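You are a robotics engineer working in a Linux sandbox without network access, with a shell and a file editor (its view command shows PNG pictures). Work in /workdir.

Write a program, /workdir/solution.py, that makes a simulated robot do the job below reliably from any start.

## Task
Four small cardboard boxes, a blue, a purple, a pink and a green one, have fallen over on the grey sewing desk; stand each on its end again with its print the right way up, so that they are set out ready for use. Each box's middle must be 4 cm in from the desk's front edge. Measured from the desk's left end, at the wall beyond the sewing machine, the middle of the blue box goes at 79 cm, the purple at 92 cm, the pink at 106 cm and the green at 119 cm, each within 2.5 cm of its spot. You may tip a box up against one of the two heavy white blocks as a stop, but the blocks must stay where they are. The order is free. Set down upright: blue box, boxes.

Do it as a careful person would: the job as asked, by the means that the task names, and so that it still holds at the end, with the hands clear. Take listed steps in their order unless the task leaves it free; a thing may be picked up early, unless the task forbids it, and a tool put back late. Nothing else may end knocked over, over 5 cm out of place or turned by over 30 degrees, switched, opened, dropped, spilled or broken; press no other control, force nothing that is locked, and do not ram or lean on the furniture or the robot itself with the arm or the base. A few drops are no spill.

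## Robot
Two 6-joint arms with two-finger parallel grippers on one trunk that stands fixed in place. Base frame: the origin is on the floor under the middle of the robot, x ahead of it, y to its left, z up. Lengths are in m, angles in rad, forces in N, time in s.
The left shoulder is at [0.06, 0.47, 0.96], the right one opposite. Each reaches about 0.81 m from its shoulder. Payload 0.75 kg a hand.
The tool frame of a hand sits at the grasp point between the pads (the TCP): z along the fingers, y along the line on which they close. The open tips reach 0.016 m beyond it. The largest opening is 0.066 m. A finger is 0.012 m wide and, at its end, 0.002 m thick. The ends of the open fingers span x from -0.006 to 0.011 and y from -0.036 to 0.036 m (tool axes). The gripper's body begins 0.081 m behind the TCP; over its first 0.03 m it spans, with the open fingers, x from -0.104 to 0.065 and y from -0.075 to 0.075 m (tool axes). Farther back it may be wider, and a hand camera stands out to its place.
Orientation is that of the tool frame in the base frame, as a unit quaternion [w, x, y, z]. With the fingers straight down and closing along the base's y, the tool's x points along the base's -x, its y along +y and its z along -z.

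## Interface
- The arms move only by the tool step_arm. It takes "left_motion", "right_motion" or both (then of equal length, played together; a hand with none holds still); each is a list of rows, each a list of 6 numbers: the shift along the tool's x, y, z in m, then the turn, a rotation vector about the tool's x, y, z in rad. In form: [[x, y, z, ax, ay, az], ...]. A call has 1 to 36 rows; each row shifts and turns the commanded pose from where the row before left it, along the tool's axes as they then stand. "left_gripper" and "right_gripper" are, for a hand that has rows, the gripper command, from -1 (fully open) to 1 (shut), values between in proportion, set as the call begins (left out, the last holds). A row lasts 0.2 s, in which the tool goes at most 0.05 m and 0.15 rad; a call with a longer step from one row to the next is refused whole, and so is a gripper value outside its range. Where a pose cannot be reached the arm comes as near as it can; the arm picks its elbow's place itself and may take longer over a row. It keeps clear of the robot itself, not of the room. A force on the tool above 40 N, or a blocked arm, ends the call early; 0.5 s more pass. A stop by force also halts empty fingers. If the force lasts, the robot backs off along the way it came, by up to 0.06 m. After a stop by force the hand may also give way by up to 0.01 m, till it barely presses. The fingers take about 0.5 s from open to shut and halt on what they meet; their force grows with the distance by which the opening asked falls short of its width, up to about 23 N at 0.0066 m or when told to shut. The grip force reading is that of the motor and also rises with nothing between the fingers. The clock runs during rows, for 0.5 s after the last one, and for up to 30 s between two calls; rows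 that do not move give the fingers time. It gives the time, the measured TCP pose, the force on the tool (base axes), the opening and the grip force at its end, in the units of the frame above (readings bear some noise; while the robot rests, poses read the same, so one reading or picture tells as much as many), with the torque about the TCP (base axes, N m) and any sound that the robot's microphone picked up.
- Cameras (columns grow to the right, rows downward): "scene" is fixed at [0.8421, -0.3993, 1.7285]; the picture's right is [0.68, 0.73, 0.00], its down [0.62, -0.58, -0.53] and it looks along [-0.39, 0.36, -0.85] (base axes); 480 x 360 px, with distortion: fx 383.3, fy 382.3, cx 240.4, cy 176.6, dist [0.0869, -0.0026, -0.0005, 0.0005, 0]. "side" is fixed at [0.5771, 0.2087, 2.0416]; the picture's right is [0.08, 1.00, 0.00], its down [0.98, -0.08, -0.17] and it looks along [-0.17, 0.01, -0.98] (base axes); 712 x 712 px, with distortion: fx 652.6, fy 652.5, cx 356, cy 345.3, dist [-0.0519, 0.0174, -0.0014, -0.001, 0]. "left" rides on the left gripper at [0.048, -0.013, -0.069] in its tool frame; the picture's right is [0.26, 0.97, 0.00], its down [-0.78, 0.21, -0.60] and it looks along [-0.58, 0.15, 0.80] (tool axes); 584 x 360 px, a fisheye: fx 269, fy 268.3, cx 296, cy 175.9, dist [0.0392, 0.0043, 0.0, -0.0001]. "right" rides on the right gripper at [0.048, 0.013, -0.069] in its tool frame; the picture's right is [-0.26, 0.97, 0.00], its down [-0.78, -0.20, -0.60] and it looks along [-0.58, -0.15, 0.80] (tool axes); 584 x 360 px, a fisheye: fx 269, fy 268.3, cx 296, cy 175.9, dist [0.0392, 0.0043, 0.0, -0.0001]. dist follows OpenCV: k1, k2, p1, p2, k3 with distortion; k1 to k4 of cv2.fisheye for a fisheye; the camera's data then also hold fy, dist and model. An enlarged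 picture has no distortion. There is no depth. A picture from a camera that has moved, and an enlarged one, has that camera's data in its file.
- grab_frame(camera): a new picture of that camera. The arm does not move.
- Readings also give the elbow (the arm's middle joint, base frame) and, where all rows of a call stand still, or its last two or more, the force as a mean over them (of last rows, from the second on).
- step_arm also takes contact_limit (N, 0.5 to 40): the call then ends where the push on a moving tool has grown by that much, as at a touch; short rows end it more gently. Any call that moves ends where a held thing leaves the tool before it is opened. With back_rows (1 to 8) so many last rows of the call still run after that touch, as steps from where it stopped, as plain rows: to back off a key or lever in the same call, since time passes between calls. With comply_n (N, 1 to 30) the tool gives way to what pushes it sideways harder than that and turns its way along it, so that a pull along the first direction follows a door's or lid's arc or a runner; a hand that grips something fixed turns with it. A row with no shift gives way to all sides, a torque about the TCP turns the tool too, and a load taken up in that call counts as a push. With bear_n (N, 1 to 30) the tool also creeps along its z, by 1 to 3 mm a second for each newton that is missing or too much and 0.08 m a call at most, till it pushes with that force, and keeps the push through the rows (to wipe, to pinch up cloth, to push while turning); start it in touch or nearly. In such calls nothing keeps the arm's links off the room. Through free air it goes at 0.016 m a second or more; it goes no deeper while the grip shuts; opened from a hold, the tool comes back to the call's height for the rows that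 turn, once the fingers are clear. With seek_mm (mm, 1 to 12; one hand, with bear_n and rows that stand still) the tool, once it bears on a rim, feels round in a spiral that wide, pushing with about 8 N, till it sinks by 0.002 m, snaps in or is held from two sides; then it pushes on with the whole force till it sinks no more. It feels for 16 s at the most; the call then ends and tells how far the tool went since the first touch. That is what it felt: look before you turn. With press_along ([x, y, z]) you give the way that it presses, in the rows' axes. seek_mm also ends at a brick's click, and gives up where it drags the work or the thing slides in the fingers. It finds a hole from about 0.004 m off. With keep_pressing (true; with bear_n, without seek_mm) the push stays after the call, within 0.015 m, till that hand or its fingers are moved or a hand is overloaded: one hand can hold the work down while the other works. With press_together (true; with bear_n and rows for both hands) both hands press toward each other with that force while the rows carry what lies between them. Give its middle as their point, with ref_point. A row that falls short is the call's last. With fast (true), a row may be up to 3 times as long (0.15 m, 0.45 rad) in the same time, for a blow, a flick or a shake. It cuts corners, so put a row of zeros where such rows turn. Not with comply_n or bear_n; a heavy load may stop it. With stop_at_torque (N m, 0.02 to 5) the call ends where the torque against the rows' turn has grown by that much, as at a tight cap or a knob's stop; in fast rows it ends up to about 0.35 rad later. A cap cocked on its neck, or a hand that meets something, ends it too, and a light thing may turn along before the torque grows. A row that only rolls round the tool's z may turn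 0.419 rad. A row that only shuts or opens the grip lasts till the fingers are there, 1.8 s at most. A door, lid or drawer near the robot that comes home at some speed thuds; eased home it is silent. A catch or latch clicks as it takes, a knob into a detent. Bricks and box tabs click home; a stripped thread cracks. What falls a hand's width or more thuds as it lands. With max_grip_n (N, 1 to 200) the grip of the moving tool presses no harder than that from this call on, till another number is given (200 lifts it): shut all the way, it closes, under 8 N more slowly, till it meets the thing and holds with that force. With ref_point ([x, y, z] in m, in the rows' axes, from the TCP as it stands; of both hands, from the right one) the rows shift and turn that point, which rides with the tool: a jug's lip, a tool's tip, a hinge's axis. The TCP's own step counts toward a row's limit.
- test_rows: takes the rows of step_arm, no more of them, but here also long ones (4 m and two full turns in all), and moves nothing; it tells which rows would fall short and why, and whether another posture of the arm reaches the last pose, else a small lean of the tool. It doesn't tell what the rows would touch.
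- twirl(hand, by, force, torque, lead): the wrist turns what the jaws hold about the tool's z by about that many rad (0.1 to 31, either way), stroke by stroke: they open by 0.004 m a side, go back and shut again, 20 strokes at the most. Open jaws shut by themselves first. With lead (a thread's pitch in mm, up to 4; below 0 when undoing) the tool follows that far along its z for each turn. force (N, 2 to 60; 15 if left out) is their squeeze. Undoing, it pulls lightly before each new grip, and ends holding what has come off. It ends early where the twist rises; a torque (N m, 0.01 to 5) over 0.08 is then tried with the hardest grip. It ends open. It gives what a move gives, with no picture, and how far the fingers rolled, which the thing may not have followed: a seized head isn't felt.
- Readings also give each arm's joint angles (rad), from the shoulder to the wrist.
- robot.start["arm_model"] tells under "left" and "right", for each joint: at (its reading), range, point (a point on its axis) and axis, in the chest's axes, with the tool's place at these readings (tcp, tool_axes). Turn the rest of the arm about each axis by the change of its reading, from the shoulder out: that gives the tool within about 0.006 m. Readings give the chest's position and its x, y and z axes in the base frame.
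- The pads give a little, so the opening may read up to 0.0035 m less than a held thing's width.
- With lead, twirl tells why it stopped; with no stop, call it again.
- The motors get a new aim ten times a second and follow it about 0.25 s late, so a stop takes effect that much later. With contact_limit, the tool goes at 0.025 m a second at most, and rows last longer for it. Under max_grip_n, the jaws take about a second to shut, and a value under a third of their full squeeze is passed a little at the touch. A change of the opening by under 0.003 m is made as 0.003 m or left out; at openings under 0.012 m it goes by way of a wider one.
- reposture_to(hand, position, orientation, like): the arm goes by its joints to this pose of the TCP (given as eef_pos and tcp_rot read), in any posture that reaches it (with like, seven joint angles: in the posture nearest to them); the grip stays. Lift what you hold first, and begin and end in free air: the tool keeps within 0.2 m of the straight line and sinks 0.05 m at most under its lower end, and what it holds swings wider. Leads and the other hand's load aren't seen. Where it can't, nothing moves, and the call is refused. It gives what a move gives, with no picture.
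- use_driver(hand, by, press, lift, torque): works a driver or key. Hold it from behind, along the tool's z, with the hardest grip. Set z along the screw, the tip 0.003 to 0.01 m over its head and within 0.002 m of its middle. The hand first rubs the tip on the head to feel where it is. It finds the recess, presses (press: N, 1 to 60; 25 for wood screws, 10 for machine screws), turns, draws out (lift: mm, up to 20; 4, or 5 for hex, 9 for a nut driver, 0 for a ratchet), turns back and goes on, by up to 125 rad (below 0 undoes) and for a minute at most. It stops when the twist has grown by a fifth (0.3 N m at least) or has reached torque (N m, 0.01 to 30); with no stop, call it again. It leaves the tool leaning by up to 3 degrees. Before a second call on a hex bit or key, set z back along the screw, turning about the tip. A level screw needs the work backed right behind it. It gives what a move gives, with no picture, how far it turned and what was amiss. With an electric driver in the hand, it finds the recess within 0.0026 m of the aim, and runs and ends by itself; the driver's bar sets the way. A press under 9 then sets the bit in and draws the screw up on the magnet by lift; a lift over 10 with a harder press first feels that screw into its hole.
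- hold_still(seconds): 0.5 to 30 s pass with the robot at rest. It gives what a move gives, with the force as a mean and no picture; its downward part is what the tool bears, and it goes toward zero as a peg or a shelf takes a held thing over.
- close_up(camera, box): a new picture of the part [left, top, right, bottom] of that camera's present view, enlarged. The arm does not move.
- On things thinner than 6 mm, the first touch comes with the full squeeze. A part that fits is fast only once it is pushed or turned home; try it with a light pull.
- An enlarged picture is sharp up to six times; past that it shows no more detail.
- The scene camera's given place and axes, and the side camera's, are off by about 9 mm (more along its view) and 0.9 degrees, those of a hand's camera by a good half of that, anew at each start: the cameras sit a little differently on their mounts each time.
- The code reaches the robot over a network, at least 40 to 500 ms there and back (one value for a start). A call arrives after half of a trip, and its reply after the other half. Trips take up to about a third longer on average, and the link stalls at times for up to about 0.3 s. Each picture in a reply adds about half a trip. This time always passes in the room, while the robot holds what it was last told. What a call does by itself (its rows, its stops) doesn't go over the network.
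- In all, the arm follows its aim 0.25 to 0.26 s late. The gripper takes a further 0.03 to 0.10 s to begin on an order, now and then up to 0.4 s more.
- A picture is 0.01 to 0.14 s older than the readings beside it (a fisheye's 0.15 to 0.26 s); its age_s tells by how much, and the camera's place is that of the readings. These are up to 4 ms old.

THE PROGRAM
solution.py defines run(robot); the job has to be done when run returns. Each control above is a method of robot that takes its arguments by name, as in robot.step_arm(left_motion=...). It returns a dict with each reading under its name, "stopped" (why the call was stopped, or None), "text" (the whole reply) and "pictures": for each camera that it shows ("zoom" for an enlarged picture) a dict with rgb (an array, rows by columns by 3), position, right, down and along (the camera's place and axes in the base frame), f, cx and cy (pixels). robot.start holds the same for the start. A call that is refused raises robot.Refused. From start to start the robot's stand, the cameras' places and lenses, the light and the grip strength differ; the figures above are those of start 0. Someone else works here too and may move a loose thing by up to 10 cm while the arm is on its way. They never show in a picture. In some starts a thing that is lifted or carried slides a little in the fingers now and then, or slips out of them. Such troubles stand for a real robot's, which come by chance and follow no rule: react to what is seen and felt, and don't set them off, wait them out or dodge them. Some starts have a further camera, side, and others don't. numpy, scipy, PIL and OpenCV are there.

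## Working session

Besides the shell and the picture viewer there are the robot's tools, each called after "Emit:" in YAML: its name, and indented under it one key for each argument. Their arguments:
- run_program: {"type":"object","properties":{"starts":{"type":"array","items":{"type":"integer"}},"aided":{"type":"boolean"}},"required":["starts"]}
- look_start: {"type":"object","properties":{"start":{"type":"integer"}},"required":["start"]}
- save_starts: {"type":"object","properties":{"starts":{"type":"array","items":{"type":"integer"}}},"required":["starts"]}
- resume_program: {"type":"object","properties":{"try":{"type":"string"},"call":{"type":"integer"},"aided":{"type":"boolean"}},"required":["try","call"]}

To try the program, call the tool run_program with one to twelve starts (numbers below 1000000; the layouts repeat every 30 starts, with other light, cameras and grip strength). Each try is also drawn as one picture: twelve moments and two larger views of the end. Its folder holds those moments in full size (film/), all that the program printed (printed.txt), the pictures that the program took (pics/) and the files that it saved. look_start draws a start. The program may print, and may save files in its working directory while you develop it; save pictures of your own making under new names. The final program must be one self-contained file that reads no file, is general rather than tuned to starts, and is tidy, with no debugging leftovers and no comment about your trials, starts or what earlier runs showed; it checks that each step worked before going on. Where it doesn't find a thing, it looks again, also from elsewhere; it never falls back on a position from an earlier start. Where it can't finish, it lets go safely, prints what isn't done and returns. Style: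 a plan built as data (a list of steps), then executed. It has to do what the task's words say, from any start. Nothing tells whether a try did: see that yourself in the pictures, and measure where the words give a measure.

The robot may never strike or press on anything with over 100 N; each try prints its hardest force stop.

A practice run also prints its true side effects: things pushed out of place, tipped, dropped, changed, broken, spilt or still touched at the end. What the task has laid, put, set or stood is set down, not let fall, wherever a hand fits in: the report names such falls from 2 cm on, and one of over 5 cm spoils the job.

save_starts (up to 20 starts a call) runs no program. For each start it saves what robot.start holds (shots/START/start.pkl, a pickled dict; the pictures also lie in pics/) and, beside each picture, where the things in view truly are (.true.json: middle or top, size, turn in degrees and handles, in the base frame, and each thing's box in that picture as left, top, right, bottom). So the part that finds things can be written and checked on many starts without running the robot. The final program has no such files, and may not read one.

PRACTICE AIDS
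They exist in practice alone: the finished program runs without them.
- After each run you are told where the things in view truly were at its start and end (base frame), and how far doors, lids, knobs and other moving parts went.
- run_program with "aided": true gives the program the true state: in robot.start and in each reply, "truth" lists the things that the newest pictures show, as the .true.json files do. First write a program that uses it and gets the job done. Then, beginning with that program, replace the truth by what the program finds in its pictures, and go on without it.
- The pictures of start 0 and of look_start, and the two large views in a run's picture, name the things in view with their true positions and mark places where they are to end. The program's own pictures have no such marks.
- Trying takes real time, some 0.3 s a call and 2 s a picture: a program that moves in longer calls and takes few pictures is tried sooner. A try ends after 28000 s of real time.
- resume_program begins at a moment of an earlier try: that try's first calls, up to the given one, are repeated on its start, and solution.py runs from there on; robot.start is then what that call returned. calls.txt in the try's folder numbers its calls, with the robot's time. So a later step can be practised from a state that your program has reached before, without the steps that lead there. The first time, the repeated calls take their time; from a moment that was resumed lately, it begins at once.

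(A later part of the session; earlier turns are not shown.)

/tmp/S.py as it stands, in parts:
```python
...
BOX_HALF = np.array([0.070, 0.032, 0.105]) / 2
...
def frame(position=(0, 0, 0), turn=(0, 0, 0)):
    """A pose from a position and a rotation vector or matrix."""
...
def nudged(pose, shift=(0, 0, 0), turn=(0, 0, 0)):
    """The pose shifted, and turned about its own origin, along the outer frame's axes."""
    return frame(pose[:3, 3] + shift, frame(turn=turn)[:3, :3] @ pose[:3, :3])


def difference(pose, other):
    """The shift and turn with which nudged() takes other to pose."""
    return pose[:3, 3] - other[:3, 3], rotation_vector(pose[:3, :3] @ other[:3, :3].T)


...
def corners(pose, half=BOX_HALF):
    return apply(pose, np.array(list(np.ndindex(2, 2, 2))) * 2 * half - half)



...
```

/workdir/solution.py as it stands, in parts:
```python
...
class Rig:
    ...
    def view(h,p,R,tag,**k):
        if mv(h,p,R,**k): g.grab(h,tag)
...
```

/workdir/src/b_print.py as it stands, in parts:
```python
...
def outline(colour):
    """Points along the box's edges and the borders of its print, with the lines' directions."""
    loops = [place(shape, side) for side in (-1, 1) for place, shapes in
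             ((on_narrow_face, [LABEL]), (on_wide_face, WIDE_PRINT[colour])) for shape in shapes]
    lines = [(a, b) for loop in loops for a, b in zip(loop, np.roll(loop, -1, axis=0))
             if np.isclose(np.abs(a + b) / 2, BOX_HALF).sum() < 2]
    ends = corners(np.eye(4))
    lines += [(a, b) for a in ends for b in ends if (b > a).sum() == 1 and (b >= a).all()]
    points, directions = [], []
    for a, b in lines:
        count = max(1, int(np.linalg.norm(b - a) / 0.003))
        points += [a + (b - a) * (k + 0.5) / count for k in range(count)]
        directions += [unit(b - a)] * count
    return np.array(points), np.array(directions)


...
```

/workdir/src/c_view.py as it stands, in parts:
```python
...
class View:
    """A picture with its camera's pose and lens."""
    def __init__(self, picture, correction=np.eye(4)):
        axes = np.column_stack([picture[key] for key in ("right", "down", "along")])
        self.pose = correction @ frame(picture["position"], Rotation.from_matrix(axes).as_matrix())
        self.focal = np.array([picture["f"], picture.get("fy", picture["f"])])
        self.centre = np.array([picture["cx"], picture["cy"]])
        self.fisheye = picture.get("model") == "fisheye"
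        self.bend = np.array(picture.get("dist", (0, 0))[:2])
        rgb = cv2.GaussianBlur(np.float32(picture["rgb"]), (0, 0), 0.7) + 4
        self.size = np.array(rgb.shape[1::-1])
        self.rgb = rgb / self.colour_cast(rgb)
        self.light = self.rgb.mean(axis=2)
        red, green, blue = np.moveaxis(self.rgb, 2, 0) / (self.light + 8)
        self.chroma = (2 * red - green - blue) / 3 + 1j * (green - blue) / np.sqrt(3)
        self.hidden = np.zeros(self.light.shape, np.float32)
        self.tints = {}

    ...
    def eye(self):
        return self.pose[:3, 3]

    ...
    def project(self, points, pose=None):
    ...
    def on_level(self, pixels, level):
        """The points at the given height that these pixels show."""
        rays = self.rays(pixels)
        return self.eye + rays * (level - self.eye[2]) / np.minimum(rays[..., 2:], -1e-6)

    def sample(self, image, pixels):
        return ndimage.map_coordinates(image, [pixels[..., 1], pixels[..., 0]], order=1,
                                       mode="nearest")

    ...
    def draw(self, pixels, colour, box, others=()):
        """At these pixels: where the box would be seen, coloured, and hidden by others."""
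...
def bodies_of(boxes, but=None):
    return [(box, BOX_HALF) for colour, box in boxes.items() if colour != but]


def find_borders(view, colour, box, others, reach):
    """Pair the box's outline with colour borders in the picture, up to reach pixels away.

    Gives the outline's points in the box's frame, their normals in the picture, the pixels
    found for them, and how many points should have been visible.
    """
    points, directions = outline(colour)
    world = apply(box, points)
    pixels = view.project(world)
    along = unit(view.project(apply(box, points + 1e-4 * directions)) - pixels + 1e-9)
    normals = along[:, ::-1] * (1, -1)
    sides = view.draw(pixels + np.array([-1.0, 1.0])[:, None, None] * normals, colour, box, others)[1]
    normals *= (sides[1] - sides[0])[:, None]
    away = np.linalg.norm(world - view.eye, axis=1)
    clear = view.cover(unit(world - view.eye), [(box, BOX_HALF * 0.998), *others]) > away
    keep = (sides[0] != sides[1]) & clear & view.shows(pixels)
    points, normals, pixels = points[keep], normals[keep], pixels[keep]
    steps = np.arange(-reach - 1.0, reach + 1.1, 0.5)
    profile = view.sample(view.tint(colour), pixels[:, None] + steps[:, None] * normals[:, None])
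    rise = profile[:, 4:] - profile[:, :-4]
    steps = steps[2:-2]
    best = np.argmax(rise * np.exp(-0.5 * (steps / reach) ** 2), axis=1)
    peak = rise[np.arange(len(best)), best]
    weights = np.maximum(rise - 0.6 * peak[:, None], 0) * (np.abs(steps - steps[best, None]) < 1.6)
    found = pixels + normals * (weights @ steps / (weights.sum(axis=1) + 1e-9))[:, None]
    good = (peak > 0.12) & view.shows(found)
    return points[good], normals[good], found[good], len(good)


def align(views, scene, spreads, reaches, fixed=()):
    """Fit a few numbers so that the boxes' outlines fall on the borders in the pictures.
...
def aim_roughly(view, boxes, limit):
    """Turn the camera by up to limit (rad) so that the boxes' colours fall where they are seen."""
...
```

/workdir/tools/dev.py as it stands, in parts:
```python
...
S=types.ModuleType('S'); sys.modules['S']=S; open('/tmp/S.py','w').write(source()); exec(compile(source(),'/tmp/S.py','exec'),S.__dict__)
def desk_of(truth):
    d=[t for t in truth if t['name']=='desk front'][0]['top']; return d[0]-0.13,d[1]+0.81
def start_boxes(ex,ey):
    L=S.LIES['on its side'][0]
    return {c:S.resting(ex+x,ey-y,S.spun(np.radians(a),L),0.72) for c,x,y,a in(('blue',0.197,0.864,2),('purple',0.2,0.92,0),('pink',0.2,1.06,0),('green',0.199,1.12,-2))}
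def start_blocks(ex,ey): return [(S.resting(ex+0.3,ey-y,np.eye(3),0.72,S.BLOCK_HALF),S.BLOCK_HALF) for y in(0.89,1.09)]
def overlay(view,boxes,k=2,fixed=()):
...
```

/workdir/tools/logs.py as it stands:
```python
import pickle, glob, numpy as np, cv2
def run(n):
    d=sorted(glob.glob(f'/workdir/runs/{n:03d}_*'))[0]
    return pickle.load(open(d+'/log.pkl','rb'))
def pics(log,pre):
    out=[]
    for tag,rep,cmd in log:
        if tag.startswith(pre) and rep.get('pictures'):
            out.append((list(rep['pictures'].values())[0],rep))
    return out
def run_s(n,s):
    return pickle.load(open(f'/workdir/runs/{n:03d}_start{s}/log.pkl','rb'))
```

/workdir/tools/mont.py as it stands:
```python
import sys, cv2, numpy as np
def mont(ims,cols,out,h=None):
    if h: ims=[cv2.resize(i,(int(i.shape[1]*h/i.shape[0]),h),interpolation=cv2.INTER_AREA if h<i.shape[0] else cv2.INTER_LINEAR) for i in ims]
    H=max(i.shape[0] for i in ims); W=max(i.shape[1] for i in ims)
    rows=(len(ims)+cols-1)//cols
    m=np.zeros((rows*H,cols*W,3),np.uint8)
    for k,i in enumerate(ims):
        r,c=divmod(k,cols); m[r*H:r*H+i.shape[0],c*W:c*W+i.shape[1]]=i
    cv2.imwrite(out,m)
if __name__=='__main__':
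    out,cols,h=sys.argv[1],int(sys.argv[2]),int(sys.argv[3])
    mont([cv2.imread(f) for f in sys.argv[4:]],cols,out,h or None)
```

View /workdir/view/a.png

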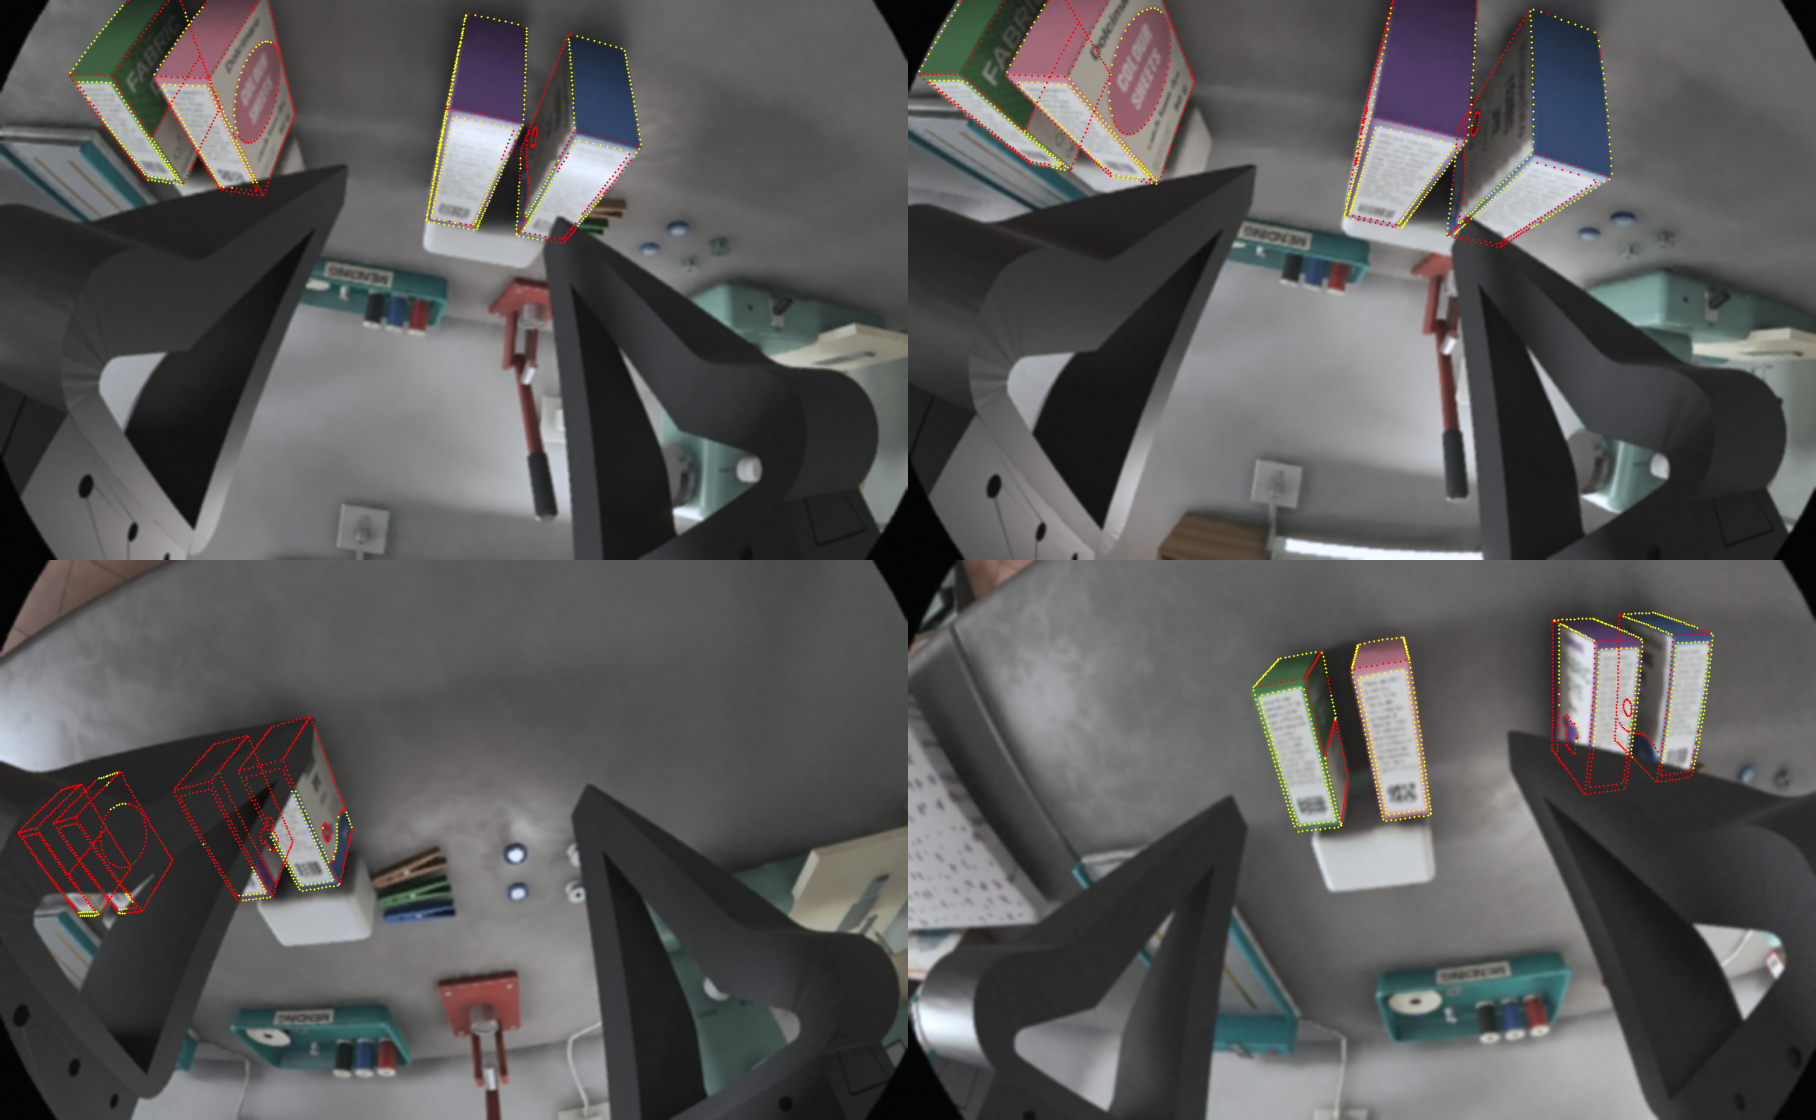

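```bash
cd /workdir; python3 - <<'E'
s=open('src/b_print.py').read()
s=s.replace('''    """Points along the box's edges and the borders of its print, with the lines' directions."""''','''    """Points along the print's borders and the box's edges, their directions, which are print."""''')
s=s.replace('''    ends = corners(np.eye(4))
    lines += [(a, b) for a in ends for b in ends if (b > a).sum() == 1 and (b >= a).all()]
''','''    ends = corners(np.eye(4))
    lines += [(a, b) for a in ends for b in ends if (b > a).sum() == 1 and (b >= a).all()]
''')
s=s.replace('''    return np.array(points), np.array(directions)
''','''    points = np.array(points)
    return points, np.array(directions), np.isclose(np.abs(points), BOX_HALF).sum(axis=1) == 1
''')
open('src/b_print.py','w').write(s)
s=open('src/c_view.py').read()
s=s.replace("points, directions = outline(colour)","points, directions, printed = outline(colour)")
s=s.replace('''    profile = view.sample(view.tint(colour), pixels[:, None] + steps[:, None] * normals[:, None])
    rise = profile[:, 4:] - profile[:, :-4]
''','''    across = pixels[:, None] + steps[:, None] * normals[:, None]
    tint, pale = view.sample(view.tint(colour), across), view.sample(view.pale, across)
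    darkening = (pale[:, :-4] - pale[:, 4:]) / (pale.max(axis=1, keepdims=True) + 10)
    tinted = np.clip(5 * ndimage.maximum_filter1d(tint, 7, axis=1)[:, 4:], 0, 1)
    rise = np.where(printed[keep, None], darkening * tinted, tint[:, 4:] - tint[:, :-4])
''')
s=s.replace('''        self.light = self.rgb.mean(axis=2)
''','''        self.light, self.pale = self.rgb.mean(axis=2), self.rgb.min(axis=2)
''')
s=s.replace("good = (peak > 0.12)","good = (peak > 0.09)")
open('src/c_view.py','w').write(s)
E
cat > tools/t_dim.py <<'E'
import sys; sys.path.insert(0,'/workdir/tools')
from dev import *
ims=[]
for s in (0,1,2,7,12,20):
    st,log=run_s(5,s); ex,ey=desk_of(st['truth']); B=start_boxes(ex,ey); K=start_blocks(ex,ey)
    P=pics(log,'pair'); V=[S.View(c) for c,_ in P]
    P0=[v.pose.copy() for v in V]
    C=[S.aim_roughly(v,B,0.03) for v in V]
    C=[C[0],C[0],C[2],C[2]]
    for it in range(2):
        V2=[]
        def scene(x):
            cams=[S.nudged(C[i],x[6*(i//2):6*(i//2)+3],x[6*(i//2)+3:6*(i//2)+6]) for i in range(4)]
            return cams,{c:S.nudged(b,(*x[12+3*k:14+3*k],0),(0,0,x[14+3*k])) for k,(c,b) in enumerate(B.items())}
        x,met=S.align(V,scene,([0.01]*3+[0.016]*3)*2+[0.001,0.001,0.03]*4,[40,20,10,6,4,3,2,2] if it==0 else [3,2,2],K)
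        C=scene(x)[0]
    print(s,np.round(x[12:].reshape(4,3)*[1000,1000,57.3],1).tolist(),np.round(list(met.values()),2),[ (np.round(S.difference(C[i],P0[i])[0]*1000),np.round(np.degrees(S.difference(C[i],P0[i])[1]),1)) for i in(0,2)])
    if s in(0,2): ims+= [overlay(V[0],scene(x)[1],2,K)[100:620,200:760],overlay(V[1],scene(x)[1],2,K)[100:620,200:760],overlay(V[2],scene(x)[1],1,K)[100:620,80:640]]
mont(ims,3,'/workdir/view/a.png')
E
python3 tools/t_dim.py
```

```text
0 [[0.6, -0.2, -1.9], [-0.7, 0.2, -0.1], [-0.8, 0.2, -0.0], [0.9, -0.2, 1.2]] [0.49 0.23 0.4  0.35] [(array([-4.,  3., -4.]), array([-0.1,  0.1, -0.3])), (array([ 6.,  7., -8.]), array([-0.5,  0.3, -1.4]))]
1 [[-0.0, 0.2, -0.3], [0.1, 0.3, -0.3], [-0.5, 0.3, -0.2], [0.4, -0.8, 1.3]] [0.09 0.08 0.14 0.24] [(array([-1., -5.,  5.]), array([-0.3,  0.3,  0.4])), (array([-1., -3.,  5.]), array([ 0.2, -0.1, -0.5]))]
2 [[0.1, 0.1, -0.2], [0.2, 0.2, 0.1], [-0.1, -0.1, 0.1], [-0.1, -0.3, 1.8]] [0.31 0.21 0.12 0.32] [(array([-3., 14.,  2.]), array([-1.9,  1.7, -0.3])), (array([-4., -3.,  5.]), array([-0.1, -0. , -0.3]))]
7 [[0.0, 0.2, -0.8], [-0.2, -0.0, -0.9], [-0.3, -0.1, -0.3], [0.5, -0.1, 1.2]] [0.58 0.35 0.42 0.43] [(array([ 5., -8., -4.]), array([ 0.5, -0.1,  0.9])), (array([-1.,  5.,  7.]), array([ 0.1,  0.1, -0.8]))]
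12 [[-0.3, 0.1, 0.1], [0.6, 0.0, -0.4], [-0.6, -0.0, 0.1], [0.3, -0.2, 2.3]] [0.37 0.26 0.26 0.25] [(array([-9.,  1.,  5.]), array([-0.9, -0.6, -0.8])), (array([ 0., -4.,  4.]), array([ 0.1, -0.9,  1.3]))]
20 [[-0.1, 0.1, 0.2], [0.2, 0.1, 0.1], [0.8, -0.7, 0.0], [-1.0, 0.4, 0.5]] [0.3  0.35 0.17 0.31] [(array([-6.,  8.,  9.]), array([ 0.2, -1.3, -0.5])), (array([2., 0., 4.]), array([0. , 0.1, 0.4]))]
```

View /workdir/view/a.png

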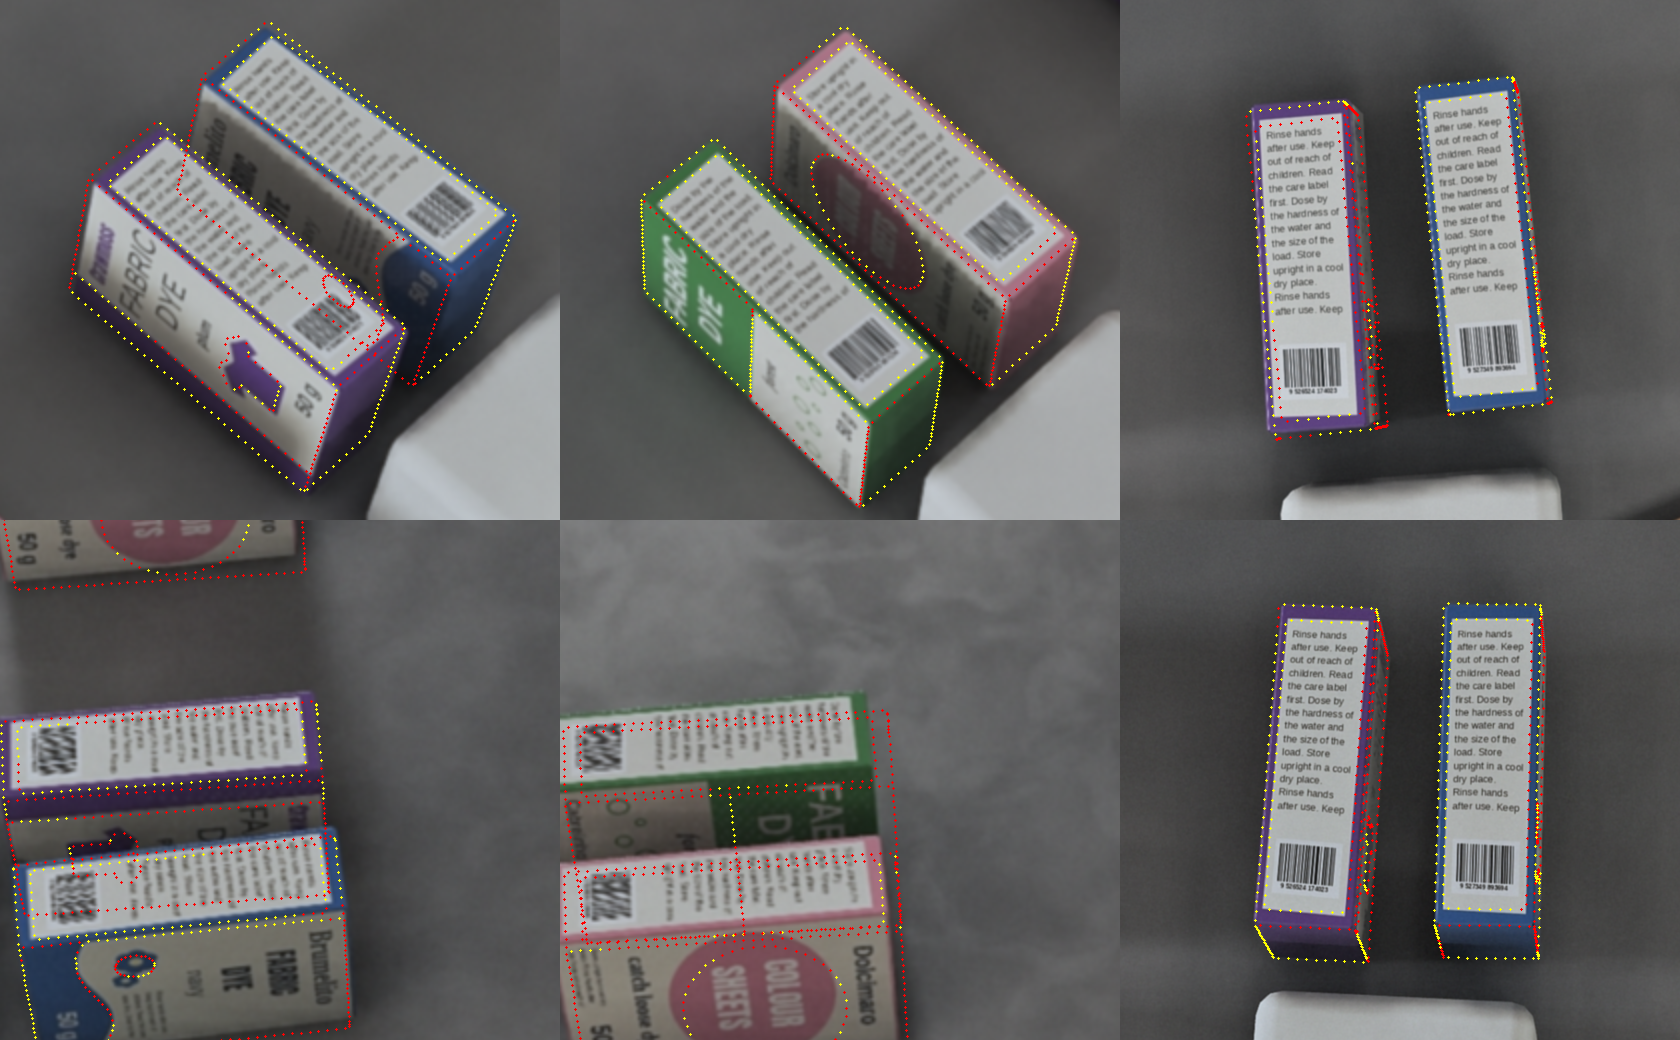

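```bash
cd /workdir; cat > tools/t_dim.py <<'E'
import sys; sys.path.insert(0,'/workdir/tools')
from dev import *
ims=[]
def shift2d(v,c,b,others):
    px=np.dstack(np.meshgrid(np.arange(v.size[0])*1.,np.arange(v.size[1])*1.))
    ink=np.float32(v.draw(px,c,b,others)[1]); ys,xs=np.nonzero(ink)
    y0,x0=max(ys.min()-8,0),max(xs.min()-8,0); t=cv2.GaussianBlur(ink,(0,0),1.5)[y0:ys.max()+8,x0:xs.max()+8]
    r=cv2.matchTemplate(np.pad(v.tint(c),100),t,cv2.TM_CCOEFF_NORMED); _,m,_,l=cv2.minMaxLoc(r)
    u=v.project(b[:3,3])+[l[0]-100-x0,l[1]-100-y0]
    return S.frame(v.on_level(u,b[2,3]),b[:3,:3])
for s in (0,1,2,7,12,20):
    st,log=run_s(5,s); ex,ey=desk_of(st['truth']); B=start_boxes(ex,ey); K=start_blocks(ex,ey)
    P=pics(log,'pair'); V=[S.View(c) for c,_ in P]
    for i,v in enumerate(V):
        cs=list(B)[2*(i%2):2*(i%2)+2]
        Bs={c:shift2d(v,c,B[c],S.bodies_of(B,c)) for c in cs}; C=v.pose.copy()
        def scene(x): return [S.nudged(C,C[:3,2]*x[6])],{c:S.nudged(b,(*x[3*k:3*k+2],0),(0,0,x[2+3*k])) for k,(c,b) in enumerate(Bs.items())}
        x,met=S.align([v],scene,[0.005,0.005,0.1]*2+[0.03],[6,5,4,3,3,2,2])
        R=scene(x)[1]
        print(s,i,'rel',np.round((R[cs[0]][:2,3]-R[cs[1]][:2,3])*1000,1),'off',np.round((R[cs[0]][:2,3]-B[cs[0]][:2,3])*1000),'yaw',[round(np.degrees(np.arctan2(-R[c][1,2],-R[c][0,2])),1) for c in cs],'along',round(x[6]*1000),np.round(list(met.values()),2))
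        if s in(0,2) and i<3: ims.append(overlay(v,R,2)[100:620,200:760] if i<2 else overlay(v,R,1)[100:620,80:640])
mont(ims,3,'/workdir/view/a.png')
E
python3 tools/t_dim.py
```

```text
0 0 rel [-3.  55.8] off [ 2. -1.] yaw [np.float64(2.3), np.float64(-0.2)] along 6 [0.7  0.46]
0 1 rel [ 0.3 60.4] off [ 3. -0.] yaw [np.float64(0.0), np.float64(0.1)] along 5 [0.58 0.55]
0 2 rel [-2.2 55.6] off [0. 3.] yaw [np.float64(2.0), np.float64(-1.1)] along 12 [0.48 0.31]
0 3 rel [ 1.  60.2] off [-2.  3.] yaw [np.float64(-0.0), np.float64(-1.1)] along 4 [0.43 0.52]
1 0 rel [-1.8 56.4] off [11.  7.] yaw [np.float64(1.1), np.float64(-1.6)] along -6 [0.59 0.44]
1 1 rel [ 2.  60.2] off [6. 7.] yaw [np.float64(-0.1), np.float64(-1.6)] along 3 [0.53 0.55]
1 2 rel [-3.4 56. ] off [2. 0.] yaw [np.float64(2.0), np.float64(-0.2)] along 2 [0.44 0.25]
1 3 rel [-0.1 60.5] off [ 2. -0.] yaw [np.float64(0.0), np.float64(0.1)] along 0 [0.3  0.46]
2 0 rel [-4.7 54.8] off [38. 34.] yaw [np.float64(3.1), np.float64(1.2)] along -6 [0.51 0.52]
2 1 rel [-2.  58.5] off [43. 38.] yaw [np.float64(1.1), np.float64(0.7)] along -4 [0.57 0.6 ]
2 2 rel [-2.8 55.9] off [4. 5.] yaw [np.float64(2.1), np.float64(-0.0)] along 1 [0.54 0.34]
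2 3 rel [ 0.  60.8] off [5. 6.] yaw [np.float64(0.5), np.float64(0.5)] along -3 [0.41 0.48]
7 0 rel [-2.1 55.5] off [8. 3.] yaw [np.float64(0.5), np.float64(-1.0)] along -6 [0.71 0.45]
7 1 rel [ 1.5 60.1] off [3. 4.] yaw [np.float64(-1.1), np.float64(-1.6)] along -1 [0.58 0.53]
7 2 rel [-3. 56.] off [-9. -1.] yaw [np.float64(1.9), np.float64(-0.2)] along -8 [0.57 0.58]
7 3 rel [-0.1 59.7] off [-9.  1.] yaw [np.float64(-0.0), np.float64(-0.7)] along -2 [0.51 0.47]
12 0 rel [-3.8 56.7] off [-12.  20.] yaw [np.float64(3.1), np.float64(-0.1)] along 4 [0.61 0.37]
12 1 rel [-0.6 61.4] off [-10.  17.] yaw [np.float64(1.3), np.float64(1.1)] along 15 [0.58 0.51]
12 2 rel [-1.8 55.5] off [-7.  7.] yaw [np.float64(1.9), np.float64(-0.4)] along -2 [0.37 0.27]
12 3 rel [ 0.4 60.5] off [-6.  9.] yaw [np.float64(-0.1), np.float64(-0.1)] along -11 [0.28 0.39]
20 0 rel [-2.9 56.4] off [-11. -15.] yaw [np.float64(2.1), np.float64(0.0)] along -7 [0.48 0.5 ]
20 1 rel [-0.3 60.5] off [-12. -15.] yaw [np.float64(0.1), np.float64(0.5)] along -1 [0.46 0.55]
20 2 rel [-2.1 56.2] off [-10.   0.] yaw [np.float64(2.0), np.float64(-0.5)] along -1 [0.4  0.34]
20 3 rel [ 0.5 60.7] off [-12.  -1.] yaw [np.float64(0.1), np.float64(-0.4)] along -3 [0.4 0.5]
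```

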